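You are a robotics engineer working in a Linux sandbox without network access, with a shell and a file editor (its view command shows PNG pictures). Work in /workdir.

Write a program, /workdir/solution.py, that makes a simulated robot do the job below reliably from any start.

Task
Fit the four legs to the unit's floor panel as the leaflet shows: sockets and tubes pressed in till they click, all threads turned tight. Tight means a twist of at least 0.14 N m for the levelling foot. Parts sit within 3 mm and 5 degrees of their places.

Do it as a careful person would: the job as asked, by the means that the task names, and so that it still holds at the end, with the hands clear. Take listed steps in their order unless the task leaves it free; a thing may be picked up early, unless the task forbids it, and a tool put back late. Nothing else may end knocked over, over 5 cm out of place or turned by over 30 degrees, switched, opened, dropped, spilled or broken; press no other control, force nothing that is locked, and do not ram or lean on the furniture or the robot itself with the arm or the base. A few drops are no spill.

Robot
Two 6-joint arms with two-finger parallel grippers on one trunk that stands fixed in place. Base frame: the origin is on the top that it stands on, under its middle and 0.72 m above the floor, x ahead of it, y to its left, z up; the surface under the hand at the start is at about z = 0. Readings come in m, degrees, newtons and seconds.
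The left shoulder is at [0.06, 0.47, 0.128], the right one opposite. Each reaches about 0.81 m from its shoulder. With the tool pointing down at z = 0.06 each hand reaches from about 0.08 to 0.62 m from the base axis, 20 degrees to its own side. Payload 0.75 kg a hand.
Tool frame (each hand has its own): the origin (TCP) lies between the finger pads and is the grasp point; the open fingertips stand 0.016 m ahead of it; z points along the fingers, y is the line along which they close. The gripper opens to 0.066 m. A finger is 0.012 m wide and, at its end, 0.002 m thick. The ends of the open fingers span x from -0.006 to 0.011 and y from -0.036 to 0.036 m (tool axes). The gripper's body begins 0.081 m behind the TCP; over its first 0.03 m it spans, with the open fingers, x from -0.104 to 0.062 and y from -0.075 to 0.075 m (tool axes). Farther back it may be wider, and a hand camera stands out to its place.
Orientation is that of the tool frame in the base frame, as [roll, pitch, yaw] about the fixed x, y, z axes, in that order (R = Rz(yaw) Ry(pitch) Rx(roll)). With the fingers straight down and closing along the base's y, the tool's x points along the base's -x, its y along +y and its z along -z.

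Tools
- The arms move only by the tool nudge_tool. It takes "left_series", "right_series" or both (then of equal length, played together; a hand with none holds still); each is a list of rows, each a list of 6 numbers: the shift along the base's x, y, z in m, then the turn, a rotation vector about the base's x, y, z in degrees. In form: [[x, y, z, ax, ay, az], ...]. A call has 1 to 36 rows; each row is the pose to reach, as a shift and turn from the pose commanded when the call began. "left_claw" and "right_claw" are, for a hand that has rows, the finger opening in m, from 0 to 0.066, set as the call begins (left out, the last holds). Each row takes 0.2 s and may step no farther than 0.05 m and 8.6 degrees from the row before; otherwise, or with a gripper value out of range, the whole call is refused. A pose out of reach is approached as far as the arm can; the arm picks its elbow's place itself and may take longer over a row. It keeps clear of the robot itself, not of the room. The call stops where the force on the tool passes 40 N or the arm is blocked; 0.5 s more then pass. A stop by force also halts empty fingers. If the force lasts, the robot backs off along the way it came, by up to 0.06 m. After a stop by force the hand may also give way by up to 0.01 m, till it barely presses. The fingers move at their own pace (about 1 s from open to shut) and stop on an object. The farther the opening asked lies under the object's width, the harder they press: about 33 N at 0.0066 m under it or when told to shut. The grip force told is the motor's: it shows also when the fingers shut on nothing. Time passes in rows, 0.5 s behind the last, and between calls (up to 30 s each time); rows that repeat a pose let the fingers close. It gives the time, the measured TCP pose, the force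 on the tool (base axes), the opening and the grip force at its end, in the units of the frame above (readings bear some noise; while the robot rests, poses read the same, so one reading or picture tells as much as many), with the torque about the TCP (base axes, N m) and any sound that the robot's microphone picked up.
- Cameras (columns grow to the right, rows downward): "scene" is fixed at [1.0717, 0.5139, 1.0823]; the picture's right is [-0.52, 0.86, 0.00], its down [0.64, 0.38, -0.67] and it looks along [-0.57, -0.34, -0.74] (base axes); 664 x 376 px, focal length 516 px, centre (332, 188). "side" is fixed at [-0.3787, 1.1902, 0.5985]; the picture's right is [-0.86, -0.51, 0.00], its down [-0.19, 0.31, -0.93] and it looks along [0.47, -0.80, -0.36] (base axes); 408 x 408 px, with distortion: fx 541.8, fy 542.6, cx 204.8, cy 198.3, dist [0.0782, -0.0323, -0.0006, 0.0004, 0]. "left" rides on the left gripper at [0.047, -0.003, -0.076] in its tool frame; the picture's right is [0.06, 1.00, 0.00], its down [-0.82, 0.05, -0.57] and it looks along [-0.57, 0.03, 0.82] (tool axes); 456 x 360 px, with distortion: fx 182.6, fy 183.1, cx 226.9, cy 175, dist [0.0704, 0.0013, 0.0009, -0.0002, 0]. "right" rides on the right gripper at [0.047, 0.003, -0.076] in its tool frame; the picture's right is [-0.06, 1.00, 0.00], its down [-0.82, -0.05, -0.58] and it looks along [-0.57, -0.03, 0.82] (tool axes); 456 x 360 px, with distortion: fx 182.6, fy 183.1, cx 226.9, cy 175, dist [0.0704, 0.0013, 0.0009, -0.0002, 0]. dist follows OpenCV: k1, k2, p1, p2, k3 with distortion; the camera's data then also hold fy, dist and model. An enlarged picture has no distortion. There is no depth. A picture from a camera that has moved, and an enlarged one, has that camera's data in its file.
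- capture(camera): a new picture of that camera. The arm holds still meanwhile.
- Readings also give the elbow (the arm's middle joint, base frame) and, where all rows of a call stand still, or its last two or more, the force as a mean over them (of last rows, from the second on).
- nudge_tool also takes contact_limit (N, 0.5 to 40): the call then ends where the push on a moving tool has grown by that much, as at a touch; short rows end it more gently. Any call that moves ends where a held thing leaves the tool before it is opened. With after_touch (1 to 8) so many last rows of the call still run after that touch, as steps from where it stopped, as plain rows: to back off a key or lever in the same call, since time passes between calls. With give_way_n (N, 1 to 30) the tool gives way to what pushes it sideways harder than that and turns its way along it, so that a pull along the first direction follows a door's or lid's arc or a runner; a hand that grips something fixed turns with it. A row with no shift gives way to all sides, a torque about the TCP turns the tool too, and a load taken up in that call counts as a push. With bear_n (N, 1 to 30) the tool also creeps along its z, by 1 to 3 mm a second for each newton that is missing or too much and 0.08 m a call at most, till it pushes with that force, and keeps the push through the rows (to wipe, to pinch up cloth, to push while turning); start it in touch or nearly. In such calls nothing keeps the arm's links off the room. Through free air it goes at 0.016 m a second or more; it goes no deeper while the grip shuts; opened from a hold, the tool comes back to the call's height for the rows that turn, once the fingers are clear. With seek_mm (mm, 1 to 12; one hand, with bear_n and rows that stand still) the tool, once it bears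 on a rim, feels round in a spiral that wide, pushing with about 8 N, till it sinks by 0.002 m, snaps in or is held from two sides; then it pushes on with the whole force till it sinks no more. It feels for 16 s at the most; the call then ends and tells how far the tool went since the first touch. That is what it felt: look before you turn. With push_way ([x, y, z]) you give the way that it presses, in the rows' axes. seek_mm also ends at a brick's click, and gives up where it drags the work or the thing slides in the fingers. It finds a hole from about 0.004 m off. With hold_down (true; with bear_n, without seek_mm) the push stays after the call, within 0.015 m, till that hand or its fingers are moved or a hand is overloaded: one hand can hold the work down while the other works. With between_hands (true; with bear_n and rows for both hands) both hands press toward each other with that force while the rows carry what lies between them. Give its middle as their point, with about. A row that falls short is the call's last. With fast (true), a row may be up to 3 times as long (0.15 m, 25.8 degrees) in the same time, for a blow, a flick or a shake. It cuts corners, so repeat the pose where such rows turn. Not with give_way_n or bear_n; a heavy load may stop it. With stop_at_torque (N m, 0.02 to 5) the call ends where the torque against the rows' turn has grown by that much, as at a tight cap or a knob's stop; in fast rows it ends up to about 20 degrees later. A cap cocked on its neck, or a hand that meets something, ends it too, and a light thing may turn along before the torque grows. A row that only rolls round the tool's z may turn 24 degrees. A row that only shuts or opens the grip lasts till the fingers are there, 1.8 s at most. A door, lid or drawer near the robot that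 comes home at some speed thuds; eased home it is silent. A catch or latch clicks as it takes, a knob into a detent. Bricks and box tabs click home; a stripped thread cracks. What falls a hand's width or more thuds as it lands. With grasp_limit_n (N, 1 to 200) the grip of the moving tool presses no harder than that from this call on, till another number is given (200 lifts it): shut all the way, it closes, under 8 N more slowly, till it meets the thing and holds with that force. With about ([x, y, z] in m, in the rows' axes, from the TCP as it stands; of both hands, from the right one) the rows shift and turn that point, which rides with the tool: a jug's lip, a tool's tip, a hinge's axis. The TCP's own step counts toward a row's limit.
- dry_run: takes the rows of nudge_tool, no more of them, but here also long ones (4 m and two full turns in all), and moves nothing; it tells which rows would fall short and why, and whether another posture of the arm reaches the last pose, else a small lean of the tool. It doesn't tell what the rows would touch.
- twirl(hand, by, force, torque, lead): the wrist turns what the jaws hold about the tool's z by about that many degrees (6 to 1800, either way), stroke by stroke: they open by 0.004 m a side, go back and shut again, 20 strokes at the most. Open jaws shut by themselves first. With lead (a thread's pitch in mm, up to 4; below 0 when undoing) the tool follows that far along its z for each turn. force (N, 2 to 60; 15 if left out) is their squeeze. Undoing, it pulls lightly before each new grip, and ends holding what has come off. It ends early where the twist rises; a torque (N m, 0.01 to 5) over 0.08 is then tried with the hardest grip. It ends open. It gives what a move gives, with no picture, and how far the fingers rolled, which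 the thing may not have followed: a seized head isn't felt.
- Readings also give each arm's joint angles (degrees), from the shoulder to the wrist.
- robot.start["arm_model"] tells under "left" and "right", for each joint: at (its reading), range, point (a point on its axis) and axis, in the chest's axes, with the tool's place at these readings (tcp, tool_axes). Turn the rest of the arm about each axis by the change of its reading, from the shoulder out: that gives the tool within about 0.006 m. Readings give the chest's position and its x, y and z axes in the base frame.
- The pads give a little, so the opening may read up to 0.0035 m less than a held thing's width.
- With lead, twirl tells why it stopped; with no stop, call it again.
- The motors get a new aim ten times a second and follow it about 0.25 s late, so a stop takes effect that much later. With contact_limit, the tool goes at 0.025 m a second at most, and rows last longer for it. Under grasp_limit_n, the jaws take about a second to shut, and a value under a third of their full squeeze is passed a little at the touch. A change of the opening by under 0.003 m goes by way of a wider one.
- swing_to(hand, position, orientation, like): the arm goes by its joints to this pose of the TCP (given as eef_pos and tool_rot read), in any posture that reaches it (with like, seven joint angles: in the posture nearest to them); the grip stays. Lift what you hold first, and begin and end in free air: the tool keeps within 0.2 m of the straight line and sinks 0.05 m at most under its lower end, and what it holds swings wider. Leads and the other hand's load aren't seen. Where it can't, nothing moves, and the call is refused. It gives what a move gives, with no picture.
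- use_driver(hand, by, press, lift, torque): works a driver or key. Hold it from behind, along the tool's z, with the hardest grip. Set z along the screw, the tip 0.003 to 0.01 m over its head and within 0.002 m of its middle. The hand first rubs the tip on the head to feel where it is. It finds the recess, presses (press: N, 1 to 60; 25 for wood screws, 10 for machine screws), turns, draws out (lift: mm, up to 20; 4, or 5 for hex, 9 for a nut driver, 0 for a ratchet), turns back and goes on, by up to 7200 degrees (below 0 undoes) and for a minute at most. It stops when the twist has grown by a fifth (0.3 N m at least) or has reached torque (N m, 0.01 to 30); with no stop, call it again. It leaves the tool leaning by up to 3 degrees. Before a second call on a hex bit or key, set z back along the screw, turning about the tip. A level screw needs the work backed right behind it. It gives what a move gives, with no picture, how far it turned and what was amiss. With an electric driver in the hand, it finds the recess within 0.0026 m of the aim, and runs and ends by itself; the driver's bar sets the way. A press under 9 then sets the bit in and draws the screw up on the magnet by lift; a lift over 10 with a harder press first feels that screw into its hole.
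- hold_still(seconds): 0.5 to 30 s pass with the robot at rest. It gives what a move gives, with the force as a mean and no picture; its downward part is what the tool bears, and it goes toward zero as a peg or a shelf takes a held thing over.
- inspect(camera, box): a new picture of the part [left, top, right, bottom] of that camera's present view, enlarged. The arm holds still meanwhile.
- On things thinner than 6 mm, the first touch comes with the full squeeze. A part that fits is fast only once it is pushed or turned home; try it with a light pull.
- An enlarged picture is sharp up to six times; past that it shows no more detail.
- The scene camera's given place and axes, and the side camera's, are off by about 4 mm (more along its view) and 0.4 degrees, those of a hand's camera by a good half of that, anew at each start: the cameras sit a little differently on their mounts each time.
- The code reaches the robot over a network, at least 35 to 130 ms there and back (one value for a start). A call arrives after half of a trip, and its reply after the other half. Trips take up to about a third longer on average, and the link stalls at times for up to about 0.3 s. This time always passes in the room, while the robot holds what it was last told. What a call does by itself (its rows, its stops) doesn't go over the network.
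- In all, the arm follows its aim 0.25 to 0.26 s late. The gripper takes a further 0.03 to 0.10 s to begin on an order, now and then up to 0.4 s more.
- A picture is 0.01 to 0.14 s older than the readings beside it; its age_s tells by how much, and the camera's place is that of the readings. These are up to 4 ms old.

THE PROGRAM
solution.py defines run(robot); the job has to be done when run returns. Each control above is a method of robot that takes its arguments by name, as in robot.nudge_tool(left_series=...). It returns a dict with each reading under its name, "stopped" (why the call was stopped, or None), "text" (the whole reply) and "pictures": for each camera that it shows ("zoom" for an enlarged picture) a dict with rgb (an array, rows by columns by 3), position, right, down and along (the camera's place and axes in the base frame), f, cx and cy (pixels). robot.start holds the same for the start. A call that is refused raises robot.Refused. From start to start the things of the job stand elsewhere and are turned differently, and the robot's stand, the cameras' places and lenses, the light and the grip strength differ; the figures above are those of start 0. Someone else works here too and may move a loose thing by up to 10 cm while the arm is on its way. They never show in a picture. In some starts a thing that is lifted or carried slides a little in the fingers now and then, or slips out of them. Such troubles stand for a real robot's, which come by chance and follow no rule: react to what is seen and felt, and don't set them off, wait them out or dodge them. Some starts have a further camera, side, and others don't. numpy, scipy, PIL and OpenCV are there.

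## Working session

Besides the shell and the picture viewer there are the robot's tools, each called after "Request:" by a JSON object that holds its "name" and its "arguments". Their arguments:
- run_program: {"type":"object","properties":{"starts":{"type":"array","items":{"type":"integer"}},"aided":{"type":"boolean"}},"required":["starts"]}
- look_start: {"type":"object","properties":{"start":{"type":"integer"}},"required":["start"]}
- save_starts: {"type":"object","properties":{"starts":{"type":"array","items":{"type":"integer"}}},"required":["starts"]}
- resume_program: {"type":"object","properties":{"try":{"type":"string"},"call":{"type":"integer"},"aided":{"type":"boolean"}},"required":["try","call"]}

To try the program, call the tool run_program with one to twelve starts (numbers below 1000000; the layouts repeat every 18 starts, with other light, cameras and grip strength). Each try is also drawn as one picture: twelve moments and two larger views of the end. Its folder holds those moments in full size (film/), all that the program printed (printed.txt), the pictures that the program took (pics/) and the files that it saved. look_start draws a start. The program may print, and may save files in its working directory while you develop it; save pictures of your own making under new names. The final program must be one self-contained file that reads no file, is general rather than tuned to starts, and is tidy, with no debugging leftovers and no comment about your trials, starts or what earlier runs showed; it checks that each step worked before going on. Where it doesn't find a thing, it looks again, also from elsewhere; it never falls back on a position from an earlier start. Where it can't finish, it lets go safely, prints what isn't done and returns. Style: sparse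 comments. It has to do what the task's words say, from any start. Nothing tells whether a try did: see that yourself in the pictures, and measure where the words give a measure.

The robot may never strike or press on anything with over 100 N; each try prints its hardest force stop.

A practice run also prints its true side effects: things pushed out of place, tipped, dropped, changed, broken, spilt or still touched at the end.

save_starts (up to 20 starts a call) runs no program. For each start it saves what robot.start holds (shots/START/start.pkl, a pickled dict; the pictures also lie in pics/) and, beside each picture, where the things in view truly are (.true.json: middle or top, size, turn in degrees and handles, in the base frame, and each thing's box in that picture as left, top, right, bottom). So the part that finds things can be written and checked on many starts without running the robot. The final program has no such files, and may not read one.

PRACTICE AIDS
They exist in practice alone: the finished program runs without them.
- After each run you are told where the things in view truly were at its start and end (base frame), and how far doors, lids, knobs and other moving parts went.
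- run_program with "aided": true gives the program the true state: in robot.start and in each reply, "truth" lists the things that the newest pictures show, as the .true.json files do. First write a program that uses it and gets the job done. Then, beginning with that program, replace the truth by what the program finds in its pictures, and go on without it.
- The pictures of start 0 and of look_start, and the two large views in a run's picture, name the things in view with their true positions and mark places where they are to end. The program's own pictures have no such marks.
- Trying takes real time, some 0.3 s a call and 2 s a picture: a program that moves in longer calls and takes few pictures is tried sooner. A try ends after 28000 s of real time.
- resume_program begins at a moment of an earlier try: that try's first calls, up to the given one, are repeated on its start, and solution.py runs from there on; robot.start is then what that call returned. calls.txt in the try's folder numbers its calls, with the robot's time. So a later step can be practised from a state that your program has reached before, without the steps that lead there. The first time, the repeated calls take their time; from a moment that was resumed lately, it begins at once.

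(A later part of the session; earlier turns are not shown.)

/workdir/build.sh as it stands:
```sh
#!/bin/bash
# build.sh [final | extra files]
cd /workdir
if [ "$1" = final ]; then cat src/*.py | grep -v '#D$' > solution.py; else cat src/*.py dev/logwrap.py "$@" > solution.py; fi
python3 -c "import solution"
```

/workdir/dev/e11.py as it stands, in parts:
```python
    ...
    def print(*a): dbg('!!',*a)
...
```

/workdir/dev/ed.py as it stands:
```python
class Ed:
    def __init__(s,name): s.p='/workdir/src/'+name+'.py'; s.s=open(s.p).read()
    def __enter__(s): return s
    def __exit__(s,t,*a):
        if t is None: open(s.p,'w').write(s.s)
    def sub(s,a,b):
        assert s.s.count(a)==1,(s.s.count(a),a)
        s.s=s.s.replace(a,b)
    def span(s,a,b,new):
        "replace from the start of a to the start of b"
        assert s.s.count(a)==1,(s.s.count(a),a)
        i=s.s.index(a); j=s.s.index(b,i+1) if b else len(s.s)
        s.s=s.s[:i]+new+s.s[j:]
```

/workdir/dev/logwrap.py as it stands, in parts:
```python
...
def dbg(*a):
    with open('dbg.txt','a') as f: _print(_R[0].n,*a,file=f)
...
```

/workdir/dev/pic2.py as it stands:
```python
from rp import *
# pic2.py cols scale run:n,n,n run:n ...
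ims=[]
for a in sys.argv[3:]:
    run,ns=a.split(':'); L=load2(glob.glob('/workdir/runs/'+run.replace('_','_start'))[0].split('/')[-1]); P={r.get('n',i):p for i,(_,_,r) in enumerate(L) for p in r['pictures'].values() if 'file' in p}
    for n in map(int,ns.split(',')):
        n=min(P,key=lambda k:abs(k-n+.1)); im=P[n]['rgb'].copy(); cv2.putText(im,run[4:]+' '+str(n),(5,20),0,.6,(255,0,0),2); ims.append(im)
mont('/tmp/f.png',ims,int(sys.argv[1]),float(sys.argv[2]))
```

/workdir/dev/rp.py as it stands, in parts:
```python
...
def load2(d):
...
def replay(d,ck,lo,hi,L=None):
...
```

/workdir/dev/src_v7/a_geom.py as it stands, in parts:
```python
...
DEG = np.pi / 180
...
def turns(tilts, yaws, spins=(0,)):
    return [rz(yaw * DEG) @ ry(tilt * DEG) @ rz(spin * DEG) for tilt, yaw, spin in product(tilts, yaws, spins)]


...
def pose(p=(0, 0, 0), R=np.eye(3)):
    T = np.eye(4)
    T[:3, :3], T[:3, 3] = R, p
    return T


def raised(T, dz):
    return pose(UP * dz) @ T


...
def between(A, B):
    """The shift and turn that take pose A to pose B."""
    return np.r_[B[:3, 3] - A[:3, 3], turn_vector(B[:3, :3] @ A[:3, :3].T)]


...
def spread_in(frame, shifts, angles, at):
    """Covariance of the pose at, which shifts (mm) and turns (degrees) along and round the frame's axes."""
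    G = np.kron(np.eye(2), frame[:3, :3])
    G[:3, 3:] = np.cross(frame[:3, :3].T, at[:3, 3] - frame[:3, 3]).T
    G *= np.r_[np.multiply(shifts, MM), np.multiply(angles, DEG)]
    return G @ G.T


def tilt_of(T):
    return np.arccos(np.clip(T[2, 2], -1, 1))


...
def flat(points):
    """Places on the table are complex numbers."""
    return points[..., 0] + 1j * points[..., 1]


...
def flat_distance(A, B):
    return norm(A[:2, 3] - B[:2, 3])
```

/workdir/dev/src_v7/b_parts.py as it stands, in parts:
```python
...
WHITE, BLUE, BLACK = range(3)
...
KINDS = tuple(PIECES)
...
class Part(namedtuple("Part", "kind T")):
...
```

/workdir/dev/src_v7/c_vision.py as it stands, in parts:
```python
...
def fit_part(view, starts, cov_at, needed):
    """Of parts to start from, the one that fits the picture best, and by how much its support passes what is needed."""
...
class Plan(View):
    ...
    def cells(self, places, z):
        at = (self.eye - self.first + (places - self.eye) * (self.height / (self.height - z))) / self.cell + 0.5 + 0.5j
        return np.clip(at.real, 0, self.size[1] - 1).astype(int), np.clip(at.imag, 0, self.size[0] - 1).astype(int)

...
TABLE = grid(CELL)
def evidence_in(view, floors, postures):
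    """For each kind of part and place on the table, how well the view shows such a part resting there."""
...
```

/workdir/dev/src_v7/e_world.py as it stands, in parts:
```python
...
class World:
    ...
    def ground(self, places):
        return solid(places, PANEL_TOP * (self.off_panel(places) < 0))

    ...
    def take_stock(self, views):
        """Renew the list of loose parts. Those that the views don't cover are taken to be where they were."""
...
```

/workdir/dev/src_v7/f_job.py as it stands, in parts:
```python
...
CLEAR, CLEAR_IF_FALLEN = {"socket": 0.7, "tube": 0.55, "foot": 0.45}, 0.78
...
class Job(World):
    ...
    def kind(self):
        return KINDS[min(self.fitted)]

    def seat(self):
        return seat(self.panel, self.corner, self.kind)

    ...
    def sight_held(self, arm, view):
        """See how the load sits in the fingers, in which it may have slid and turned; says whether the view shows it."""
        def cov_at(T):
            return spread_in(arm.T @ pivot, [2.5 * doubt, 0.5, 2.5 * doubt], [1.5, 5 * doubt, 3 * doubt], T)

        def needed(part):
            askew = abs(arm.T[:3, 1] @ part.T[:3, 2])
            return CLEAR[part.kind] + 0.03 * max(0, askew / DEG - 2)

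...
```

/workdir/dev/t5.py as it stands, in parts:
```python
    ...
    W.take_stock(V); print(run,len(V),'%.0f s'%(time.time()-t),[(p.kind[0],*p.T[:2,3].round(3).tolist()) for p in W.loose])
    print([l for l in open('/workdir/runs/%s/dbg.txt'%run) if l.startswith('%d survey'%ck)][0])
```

```bash
cd /workdir/dev; python3 - <<'E'
from ed import Ed
with Ed('c_vision') as e:
    e.span('''    busy = cv2.blur''','''        own, middle = ''','''    near, cells = rings < plan.height // 0.017, plan.cells(TABLE, floors + 0.02)
    busy = near & (cv2.blur(np.abs(plan.falls).max(0) ** 4, (45, 45))[cells] > 0.005)
    red, _, blue = cv2.blur(plan.rgb, (7, 7))[cells].transpose(2, 0, 1) + 10
    blueness = np.log(blue / red)
    tint = {BLUE: (blueness - 0.25) / 0.15, BLACK: np.minimum((0.5 - np.abs(blueness)) / 0.15, (150 - red) / 50)}
    evidence = np.array([-0.3 * near * cv2.blur(1.0 - plan.covered, (25, 25))[cells] ** 2] * len(KINDS))
    for ring in np.unique(rings[busy]):
''')
with Ed('f_job') as e:
    e.span('''        def needed(part):''','''        if margin > 0:
            arm.held''','''        def needed(part):
            askew, turned = abs(arm.T[:3, 1] @ part.T[:3, 2]), tilt_of(inv(arm.T @ arm.held) @ part.T)
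            return np.interp(turned / DEG, [3, 8], [CLEAR[part.kind], CLEAR_IF_FALLEN]) + 0.03 * max(0, askew / DEG - 2)

        def best_of(doubt, slides, angles):
            starts = [Part(arm.load, arm.T @ raised(pivot, slide) @ pose(R=R) @ inv(pivot) @ arm.held)
                      for slide, R in product(slides, turns(angles, [0]))]
            deviations = [2.5 * doubt, 0.5, 2.5 * doubt], [1.5, 5 * doubt, 3 * doubt]
            return fit_part(view, starts, lambda T: spread_in(arm.T @ pivot, *deviations, T), needed)

        pivot, view.covered = pose([0, 0, 0.01]), view.fingers
        part, margin = best_of(1, [0], [0])
        dbg('   held fit', (inv(arm.T) @ part.T)[:3, 3] * 1e3, between(arm.held, inv(arm.T) @ part.T) * U, '%.2f' % margin, arm.gap)  #D
        if margin < 0.2:
            other, its_margin = best_of(2, [0, 0.008], range(-60, 61, 20))
            dbg('   held fit2', (inv(arm.T) @ other.T)[:3, 3] * 1e3, between(arm.held, inv(arm.T) @ other.T) * U, '%.2f' % its_margin)  #D
            if its_margin > margin + 0.04:
                part, margin = other, its_margin
''')
    e.span('''        def cov_at(T):''','''        def needed(part)''','')
E
grep -n "def sight_held" -A30 ../src/f_job.py; cat > t7.py <<'E'
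from rp import *
import re,time
# replay sight_held for calls that had a second pass
for run in sorted(glob.glob('/workdir/runs/02[5]_start*')+glob.glob('/workdir/runs/02[01]_start*'))[int(sys.argv[1])::2]:
    d=run.split('/')[-1]; rows={}
    for l in open(run+'/dbg.txt'):
        m=re.match(r'(\d+)\s+held fit \[(.*?)\] \[(.*?)\] (\S+)',l)
        if m: rows.setdefault(int(m[1]),[]).append((np.array(m[2].split(),float),np.array(m[3].split(),float),float(m[4])))
    ns=[n for n in rows if len(rows[n])>1]
    if not ns: continue
    L=load2(d); cks=sorted(int(f.split('_')[-1][:-4]) for f in glob.glob(run+'/ck_*'))
    for n in ns:
        c=max(k for k in cks if k<n)
        if len([k for k in rows if c<k<=n])>1: continue
        ex=[r['n'] for nm,k,r in L if nm=='inspect' and c<r['n']<n][-1]
        W,V,_=replay(d,c,c,n,L); view=V[-1]; arm=W.arms[view.name]; arm.load=W.kind
        p,dl_,m=rows[n][0]
        # prior: upright at the goal
        T=arm.T@pose((p-dl_[:3])/1e3); R=W.seat()[:3,:3]
        arm.held=inv(arm.T)@pose(T[:3,3],R)
        print(d,n,W.kind,[(r[1][4],r[2]) for r in rows[n]]); W.sight_held(arm,view)
E
(python3 t7.py 0 > /tmp/a.txt 2>&1 &  python3 t7.py 1 > /tmp/b.txt 2>&1; wait); cat /tmp/a.txt /tmp/b.txt | sed 's/np.float64//g; s/   */ /g'
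```

```text
310:    def sight_held(self, arm, view):
311-        """See how the load sits in the fingers, in which it may have slid and turned; says whether the view shows it."""
312-        def needed(part):
313-            askew, turned = abs(arm.T[:3, 1] @ part.T[:3, 2]), tilt_of(inv(arm.T @ arm.held) @ part.T)
314-            return np.interp(turned / DEG, [3, 8], [CLEAR[part.kind], CLEAR_IF_FALLEN]) + 0.03 * max(0, askew / DEG - 2)
315-
316-        def best_of(doubt, slides, angles):
317-            starts = [Part(arm.load, arm.T @ raised(pivot, slide) @ pose(R=R) @ inv(pivot) @ arm.held)
318-                      for slide, R in product(slides, turns(angles, [0]))]
319-            deviations = [2.5 * doubt, 0.5, 2.5 * doubt], [1.5, 5 * doubt, 3 * doubt]
320-            return fit_part(view, starts, lambda T: spread_in(arm.T @ pivot, *deviations, T), needed)
321-
322-        pivot, view.covered = pose([0, 0, 0.01]), view.fingers
323-        part, margin = best_of(1, [0], [0])
324-        dbg('   held fit', (inv(arm.T) @ part.T)[:3, 3] * 1e3, between(arm.held, inv(arm.T) @ part.T) * U, '%.2f' % margin, arm.gap)  #D
325-        if margin < 0.2:
326-            other, its_margin = best_of(2, [0, 0.008], range(-60, 61, 20))
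327-            dbg('   held fit2', (inv(arm.T) @ other.T)[:3, 3] * 1e3, between(arm.held, inv(arm.T) @ other.T) * U, '%.2f' % its_margin)  #D
328-            if its_margin > margin + 0.04:
329-                part, margin = other, its_margin
330-        if margin > 0:
331-            arm.held = inv(arm.T) @ part.T
332-            view.covered = view.fingers | view.mask(pieces_at(*part), 3)
333-        return margin > 0
334-
335-    def carry(self, arm, goals, entry):
336-        """Carry the load to near the handiest of the goals, which it enters by that depth; gives that goal."""
337-        options = []
338-        for goal in goals:
339-            over, down = (arm.within_reach(raised(goal, dz), arm.held) for dz in (entry + 0.02, 0))
340-            aside = -0.04 * over[:3, 0] * [1, 1, 0] * (entry > 0)
020_start1012 209 tube [((0.85), 0.13), ((-0.29), 0.19)]
 held fit [ 2.098 0.513 48.294] [-0.792 0.513 1.384 -0.152 1.232 -0.817] 0.14 0.0331
 held fit2 [ 2.435 0.576 46.095] [-0.455 0.576 -0.815 -0.028 0.066 4.184] 0.19
021_start10800 401 foot [((6.09), 0.08), ((6.35), 0.1)]
 held fit [ 1.167 1.039 40.946] [-1.953 1.039 6.146 -0.421 -0.107 0.491] 0.08 0.0533
 held fit2 [ 1.249 0.877 40.911] [-1.871 0.877 6.111 -0.227 0.007 0.62 ] 0.09
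021_start10995 207 tube [((0.63), 0.13), ((9.26), 0.2)]
 held fit [ 1.246 -0.453 48.769] [-0.384 -0.453 -0.911 -0.091 0.373 -0.605] 0.13 0.0336
 held fit2 [ 1.544 -0.567 46.468] [-0.086 -0.567 -3.212 -0.046 -0.743 -3.556] 0.15
025_start20016 250 foot [((-0.54), 0.1), ((-45.78), 0.09)]
 held fit [ 3.265 0.196 35.016] [ 0.255 0.196 0.166 0.814 -0.748 0.675] 0.11 0.0533
 held fit2 [-15.499 0.065 29.692] [-18.509 0.065 -5.158 1.762 -46.052 1.76 ] -0.24
025_start20016 359 foot [((-0.75), 0.12), ((-45.13), 0.1)]
 held fit [ 3.773 0.09 34.479] [ 0.243 0.09 0.429 -0.052 -0.765 1.16 ] 0.12 0.0533
 held fit2 [-14.762 0.237 29.653] [-18.292 0.237 -4.397 0.002 -45.218 3.173] -0.23
025_start20016 461 foot [((-9.47), 0.03), ((104.99), 0.19)]
 held fit [-1.968 1.059 37.556] [-5.578 1.059 2.916 -2.148 -9.648 0.853] -0.30 0.0533
 held fit2 [-16.208 0.032 29.826] [-19.818 0.032 -4.814 0.374 -46.348 2.171] -0.23
025_start20016 571 foot [((-7.69), 0.01), ((104.35), 0.22)]
 held fit [-3.14 5.905 38.187] [ -5.77 5.905 4.897 -9.717 -10.757 1.198] -0.59 0.0533
 held fit2 [-0.147 1.435 40.11 ] [-2.777 1.435 6.82 -2.128 -5.495 -0.027] -0.18
025_start20054 485 foot [((0.95), 0.14), ((-1.06), 0.14)]
 held fit [-4.863 -0.219 35.141] [-1.483 -0.219 -0.709 -0.201 -1.15 -0.233] 0.13 0.053
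 held fit2 [-4.142 0.233 35.141] [-0.762 0.233 -0.709 -2.536 1.123 2.601] 0.15
025_start20092 224 tube [((1.01), 0.07), ((10.84), 0.17)]
 held fit [ 1.886 -0.021 50.341] [-0.054 -0.021 2.461 -0.17 0.958 0.502] 0.08 0.0333
 held fit2 [ 1.896 0.093 50.362] [-0.044 0.093 2.482 -0.235 0.984 1.554] 0.08
025_start20130 461 foot [((-10.05), 0.05), ((1.86), 0.2)]
 held fit [ 3.044 -0.677 34.632] [ 0.534 -0.677 0.212 0.553 1.606 -2.292] 0.19 0.0534
 held fit2 [ 3.049 -0.644 34.656] [ 0.539 -0.644 0.236 0.446 1.643 -2.195] 0.21
025_start20168 189 tube [((0.2), 0.19), ((0.2), 0.19)]
 held fit [ 2.769 -0.219 48.165] [ 0.239 -0.219 0.645 0.275 0.272 -0.05 ] 0.22 0.0334
025_start20168 215 tube [((0.7), 0.14), ((10.93), 0.23)]
 held fit [ 2.377 0.004 48.695] [-0.493 0.004 1.585 -0.186 0.923 -0.495] 0.13 0.0334
 held fit2 [ 2.37 0.009 48.71 ] [-0.5 0.009 1.6 -0.182 0.932 -0.494] 0.14
025_start20168 378 foot [((0.02), 0.19), ((-0.46), 0.2)]
 held fit [ 2.35 -0.143 35.434] [ 0.62 -0.143 0.854 -0.083 -0.221 -0.725] 0.19 0.0534
 held fit2 [ 2.354 -0.146 35.435] [ 0.624 -0.146 0.855 -0.072 -0.209 -0.262] 0.20
025_start20206 455 foot [((-0.11), 0.12), ((96.14), 0.22)]
 held fit [ 0.52 -0.094 31.582] [-0.17 -0.094 -1.798 1.746 -0.257 0.798] 0.12 0.0521
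 held fit2 [-0.154 0.556 32.253] [-0.844 0.556 -1.127 -1.336 -0.012 0.312] 0.20
021_start10819 72 socket [((-26.24), -0.01), ((-33.87), 0.29)]
 held fit [-8.017 -0.379 35.562] [-11.617 -0.379 0.372 -0.389 -26.182 3.615] -0.12 0.0406
 held fit2 [-11.9 -0.155 32.992] [-15.5 -0.155 -2.198 1.849 -33.884 -6.049] 0.21
021_start10976 72 socket [((-22.51), -0.02), ((-31.76), 0.29)]
 held fit [ 0.555 0.397 37.25 ] [ -0.585 0.397 2.69 0.483 8.648 -12.129] -0.47 0.0416
 held fit2 [-11.497 -0.627 32.305] [-12.637 -0.627 -2.255 0.734 -31.907 3.189] 0.21
025_start20035 79 socket [((-11.93), -0.06), ((-33.48), 0.28)]
 held fit [-8.397 1.092 38.687] [ -5.217 1.092 3.657 -1.194 -11.922 -3.285] -0.13 0.0406
 held fit2 [-18.398 -0.045 29.496] [-15.218 -0.045 -5.534 1.545 -33.451 -3.683] 0.20
025_start20187 209 tube [((0.69), 0.13), ((-0.38), 0.27)]
 held fit [ 2.717 0.051 47.817] [-0.533 0.051 1.297 0.107 0.828 0.289] 0.13 0.0335
 held fit2 [ 2.96 -0.048 45.643] [-0.29 -0.048 -0.877 0.06 -0.261 0.293] 0.27
```

```bash
cd /workdir/dev; python3 pic2.py 4 0.9 025_20016:250,276,461,571 025_20130:461 025_20206:455 025_20092:224 021_10800:401
```

```text
(no output)
```

View /tmp/f.png

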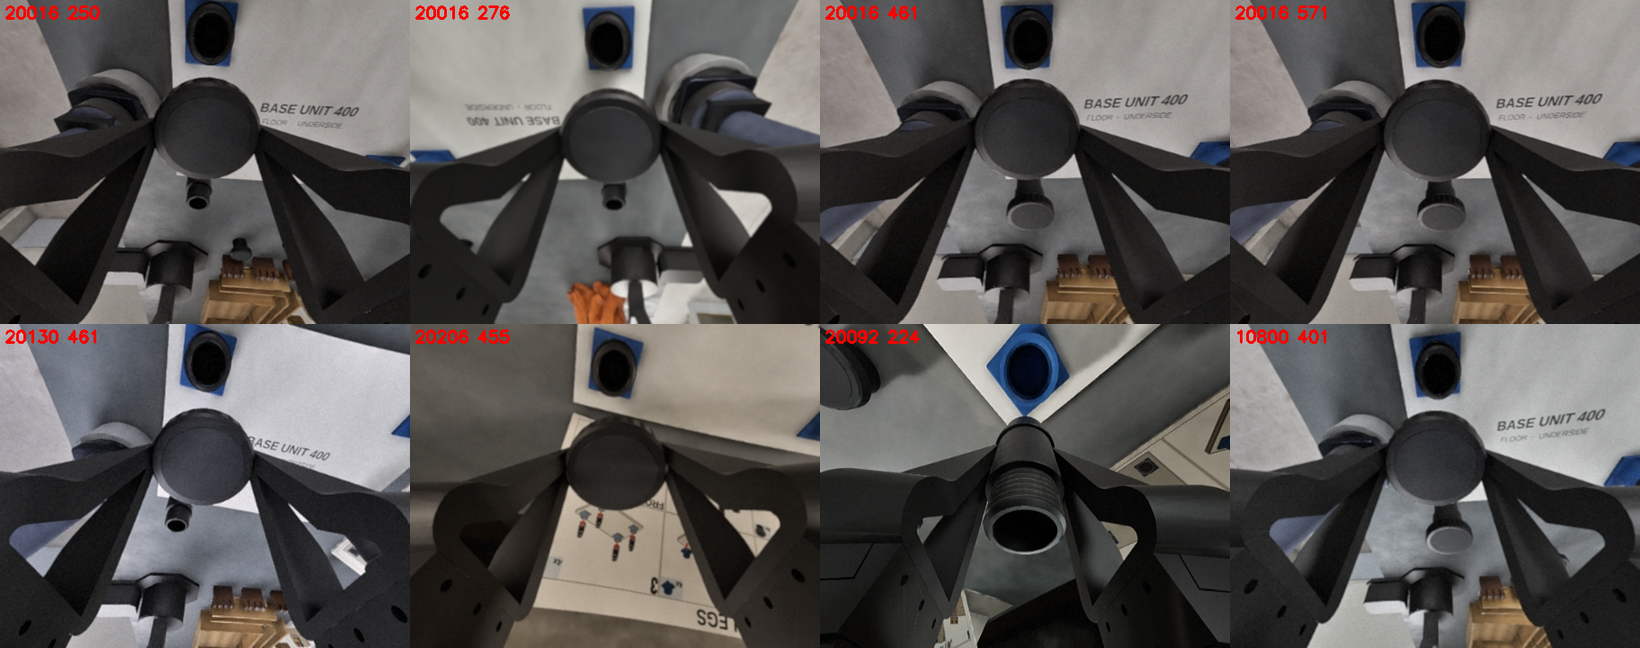

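```bash
cd /workdir/dev; python3 - <<'E'
from ed import Ed
with Ed('f_job') as e:
    e.span('''        def best_of(doubt''','''        if margin > 0:
            arm.held''','''        def cov_at(T):
            return spread_in(arm.T @ pivot, [2.5 * doubt, 0.5, 2.5 * doubt], [1.5, 5 * doubt, 3 * doubt], T)

        pivot, view.covered, part, margin = pose([0, 0, 0.01]), view.fingers, None, -np.inf
        for doubt, slides, angles in ((1, [0], [0]), (0.35, [0], [0]), (2, [0, 0.008], range(-60, 61, 20))):
            starts = [Part(arm.load, arm.T @ raised(pivot, slide) @ pose(R=R) @ inv(pivot) @ arm.held)
                      for slide, R in product(slides, turns(angles, [0]))]
            other, its_margin = fit_part(view, starts, cov_at, needed)
            dbg('   held fit', (inv(arm.T) @ other.T)[:3, 3] * 1e3, between(arm.held, inv(arm.T) @ other.T) * U, '%.2f' % its_margin, arm.gap)  #D
            if its_margin > margin + 0.04 * (doubt - 1):
                part, margin = other, its_margin
            if margin > 0.2:
                break
''')
E
(python3 t7.py 0 > /tmp/a.txt 2>&1 &  python3 t7.py 1 > /tmp/b.txt 2>&1; wait); cat /tmp/a.txt /tmp/b.txt | sed 's/np.float64//g; s/   */ /g; s/held fit \[[^]]*\]//; s/ \[((.*//'
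```

```text
020_start1012 209 tube
  [-0.792 0.513 1.384 -0.152 1.232 -0.817] 0.14 0.0331
  [-0.807 0.527 1.396 -0.127 1.215 -0.307] 0.13 0.0331
  [-0.455 0.576 -0.815 -0.028 0.066 4.184] 0.19 0.0331
021_start10800 401 foot
  [-1.953 1.039 6.146 -0.421 -0.107 0.491] 0.08 0.0533
  [ 0.254 -0.858 -0.374 1.827 1.6 -0.166] 0.06 0.0533
  [-1.871 0.877 6.111 -0.227 0.007 0.62 ] 0.09 0.0533
021_start10995 207 tube
  [-0.384 -0.453 -0.911 -0.091 0.373 -0.605] 0.13 0.0336
  [-0.383 -0.452 -0.91 -0.09 0.372 -0.083] 0.12 0.0336
  [-0.086 -0.567 -3.212 -0.046 -0.743 -3.556] 0.15 0.0336
025_start20016 250 foot
  [ 0.255 0.196 0.166 0.814 -0.748 0.675] 0.11 0.0533
  [ 1.302 -0.076 -0.489 1.347 1.208 0.594] 0.12 0.0533
  [-18.509 0.065 -5.158 1.762 -46.052 1.76 ] -0.24 0.0533
025_start20016 359 foot
  [ 0.243 0.09 0.429 -0.052 -0.765 1.16 ] 0.12 0.0533
  [ 0.255 0.074 0.41 -0.027 -0.743 0.638] 0.14 0.0533
  [-18.292 0.237 -4.397 0.002 -45.218 3.173] -0.23 0.0533
025_start20016 461 foot
  [-5.578 1.059 2.916 -2.148 -9.648 0.853] -0.30 0.0533
  [ 0.358 -0.103 0.078 0.365 1.905 -0.043] 0.12 0.0533
  [-19.818 0.032 -4.814 0.374 -46.348 2.171] -0.23 0.0533
025_start20016 571 foot
  [ -5.77 5.905 4.897 -9.717 -10.757 1.198] -0.59 0.0533
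  [ 1.087 -0.063 -0.159 0.588 1.517 0.132] 0.09 0.0533
  [-2.777 1.435 6.82 -2.128 -5.495 -0.027] -0.18 0.0533
025_start20054 485 foot
  [-1.483 -0.219 -0.709 -0.201 -1.15 -0.233] 0.13 0.053
  [-1.395 -0.225 -0.741 -0.194 -1.012 -0.099] 0.13 0.053
  [-0.762 0.233 -0.709 -2.536 1.123 2.601] 0.15 0.053
025_start20092 224 tube
  [-0.054 -0.021 2.461 -0.17 0.958 0.502] 0.08 0.0333
  [-0.049 -0.022 2.465 -0.226 0.972 0.077] 0.08 0.0333
  [-0.044 0.093 2.482 -0.235 0.984 1.554] 0.08 0.0333
025_start20130 461 foot
  [ 0.534 -0.677 0.212 0.553 1.606 -2.292] 0.19 0.0534
  [ 0.556 -0.683 0.187 0.587 1.62 -0.495] 0.20 0.0534
  [ 0.539 -0.644 0.236 0.446 1.643 -2.195] 0.21 0.0534
025_start20168 189 tube
  [ 0.239 -0.219 0.645 0.275 0.272 -0.05 ] 0.22 0.0334
025_start20168 215 tube
  [-0.493 0.004 1.585 -0.186 0.923 -0.495] 0.13 0.0334
  [-0.495 0.035 1.577 -0.186 0.916 -0.198] 0.13 0.0334
  [-0.5 0.009 1.6 -0.182 0.932 -0.494] 0.14 0.0334
025_start20168 378 foot
  [ 0.62 -0.143 0.854 -0.083 -0.221 -0.725] 0.19 0.0534
  [ 0.611 -0.141 0.865 -0.09 -0.239 -0.448] 0.19 0.0534
  [ 0.624 -0.146 0.855 -0.072 -0.209 -0.262] 0.20 0.0534
025_start20206 455 foot
  [-0.17 -0.094 -1.798 1.746 -0.257 0.798] 0.12 0.0521
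  [-0.298 -0.101 -1.711 1.741 -0.434 0.123] 0.11 0.0521
  [-0.844 0.556 -1.127 -1.336 -0.012 0.312] 0.20 0.0521
021_start10819 72 socket
  [-11.617 -0.379 0.372 -0.389 -26.182 3.615] -0.12 0.0406
  [-5.076 1.855 -0.276 -3.801 -2.256 2.223] -0.78 0.0406
  [-15.5 -0.155 -2.198 1.849 -33.884 -6.049] 0.21 0.0406
021_start10976 72 socket
  [ -0.585 0.397 2.69 0.483 8.648 -12.129] -0.47 0.0416
  [-4.253 1.08 0.298 0.478 -6.158 -3.841] -0.75 0.0416
  [-12.637 -0.627 -2.255 0.734 -31.907 3.189] 0.21 0.0416
025_start20035 79 socket
  [ -5.217 1.092 3.657 -1.194 -11.922 -3.285] -0.13 0.0406
  [-2.563 0.412 -0.127 0.574 -1.523 -0.884] -0.70 0.0406
  [-15.218 -0.045 -5.534 1.545 -33.451 -3.683] 0.20 0.0406
025_start20187 209 tube
  [-0.533 0.051 1.297 0.107 0.828 0.289] 0.13 0.0335
  [-0.516 0.054 1.276 0.113 0.817 -0.055] 0.13 0.0335
  [-0.29 -0.048 -0.877 0.06 -0.261 0.293] 0.27 0.0335
```

```bash
cd /workdir/dev; cat > t8.py <<'E'
from rp import *
# single-view stock at each first glance
for run in sorted(glob.glob('/workdir/runs/025_start*'))[int(sys.argv[1])::2]:
    d=run.split('/')[-1]; L=load2(d); cks=sorted(int(f.split('_')[-1][:-4]) for f in glob.glob(run+'/ck_*')); out=[]
    for c in cks:
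        n=[r['n'] for nm,k,r in L if nm=='capture' and r['n']>c][0]
        W,V,_=replay(d,c,n,n,L); before=W.loose; W.take_stock(V)
        gone=[p for p in before if not any(q.kind==p.kind and flat_distance(p.T,q.T)<.02 for q in W.loose)]
        new=[p for p in W.loose if not any(q.kind==p.kind and flat_distance(p.T,q.T)<.02 for q in before)]
        if gone or new: out.append((n,'gone',[(p.kind[0],*p.T[:2,3].round(2).tolist()) for p in gone],'new',[(p.kind[0],*p.T[:2,3].round(2).tolist()) for p in new]))
    print(d,out)
E
(python3 t8.py 0 > /tmp/a.txt 2>&1 &  python3 t8.py 1 > /tmp/b.txt 2>&1; wait); cat /tmp/a.txt /tmp/b.txt; grep -H moved ../runs/025*/dbg.txt | cut -c9-
```

```text
025_start20016 []
025_start20054 []
025_start20092 []
025_start20130 []
025_start20168 []
025_start20206 []
025_start20035 []
025_start20073 []
025_start20111 []
025_start20149 []
025_start20187 []
025_start20225 [(347, 'gone', [], 'new', [('f', 0.52, 0.27)])]
025_start20111/dbg.txt:257    moved [0.38 0.31 0.  ] [0.38 0.24 0.  ]
025_start20130/dbg.txt:129    moved [0.46 0.32 0.  ] [0.54 0.31 0.  ]
025_start20206/dbg.txt:277    moved [0.12 0.34 0.  ] [0.12 0.28 0.  ]
```

```bash
cd /workdir/dev; cat > t9.py <<'E'
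from rp import *
for d,c,ns in (('025_start20130',105,(110,116,122,128)),('025_start20225',235,(238,243,248,253)),('025_start20111',None,(252,257)),('025_start20206',None,(272,277))):
    L=load2(d); cks=sorted(int(f.split('_')[-1][:-4]) for f in glob.glob('/workdir/runs/'+d+'/ck_*'))
    for n in ns:
        n=min([r['n'] for nm,k,r in L if nm=='capture'],key=lambda k:abs(k-n)); c=max(k for k in cks if k<n)
        W,V,_=replay(d,c,n,n,L); before=W.loose
        p=min(before,key=lambda p:flat_distance(p.T,W.arms[V[0].name].T))
        ev=evidence_in(V[0],W.ground(TABLE)[...,2],W.postures)[KINDS.index(p.kind)]; dist=np.abs(TABLE-flat(p.middle))
        W.take_stock(V)
        gone=[p for p in before if not any(q.kind==p.kind and flat_distance(p.T,q.T)<.02 for q in W.loose)]
        new=[p for p in W.loose if not any(q.kind==p.kind and flat_distance(p.T,q.T)<.02 for q in before)]
        print(d,c,n,'ev at old %.2f best %.2f'%(ev[dist<.006].max(),ev[dist<.13].max()),'gone',[(p.kind[0],*p.T[:2,3].round(2).tolist()) for p in gone],'new',[(p.kind[0],*p.T[:2,3].round(2).tolist()) for p in new])
E
python3 t9.py; python3 pic2.py 4 0.8 025_20130:110,112,116,128 025_20225:238,240,243,253
```

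```text
025_start20130 105 110 ev at old 0.53 best 0.53 gone [] new []
025_start20130 105 116 ev at old -0.30 best 0.16 gone [('s', 0.46, 0.32)] new []
025_start20130 105 122 ev at old -0.30 best 0.27 gone [('s', 0.46, 0.32)] new [('s', 0.54, 0.31)]
025_start20130 105 129 ev at old -0.30 best 0.49 gone [('s', 0.46, 0.32)] new [('s', 0.54, 0.31)]
025_start20225 235 238 ev at old 0.47 best 0.47 gone [] new []
025_start20225 235 243 ev at old -0.30 best 0.50 gone [('f', 0.3, -0.34)] new [('f', 0.22, -0.35)]
025_start20225 235 248 ev at old -0.30 best 0.36 gone [('f', 0.3, -0.34)] new []
025_start20225 235 253 ev at old -0.30 best 0.18 gone [('f', 0.3, -0.34)] new []
025_start20111 248 252 ev at old 0.51 best 0.51 gone [] new []
025_start20111 248 257 ev at old -0.30 best 0.51 gone [('f', 0.38, 0.31)] new [('f', 0.38, 0.24)]
025_start20206 244 277 ev at old -0.30 best 0.39 gone [('f', 0.12, 0.34)] new [('f', 0.12, 0.28)]
025_start20206 244 277 ev at old -0.30 best 0.39 gone [('f', 0.12, 0.34)] new [('f', 0.12, 0.28)]
```

View /tmp/f.png

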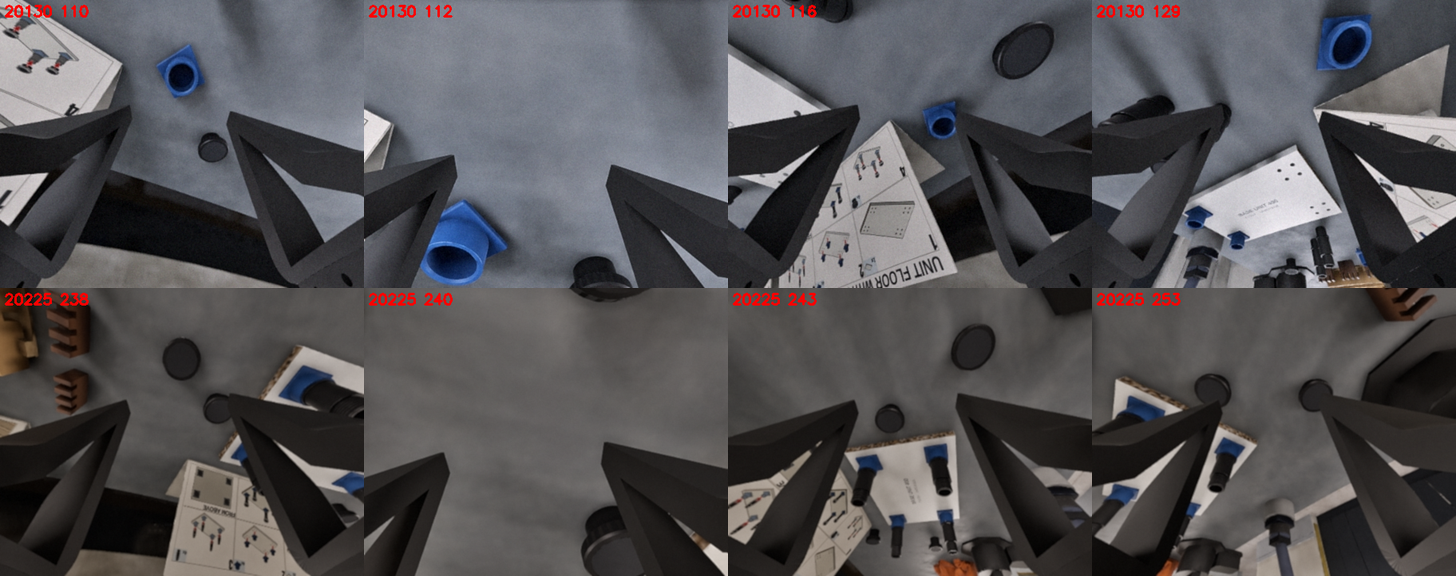

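```bash
cd /workdir/dev; python3 - <<'E'
from ed import Ed
with Ed('f_job') as e:
    e.sub('''        glimpses = []
        for _ in range(4):''','''        glimpses = []
        for _ in range(5):''')
E
cp -r ../src src_v8; cd ..; ./build.sh dev/e11.py
```

```text
(no output)
```

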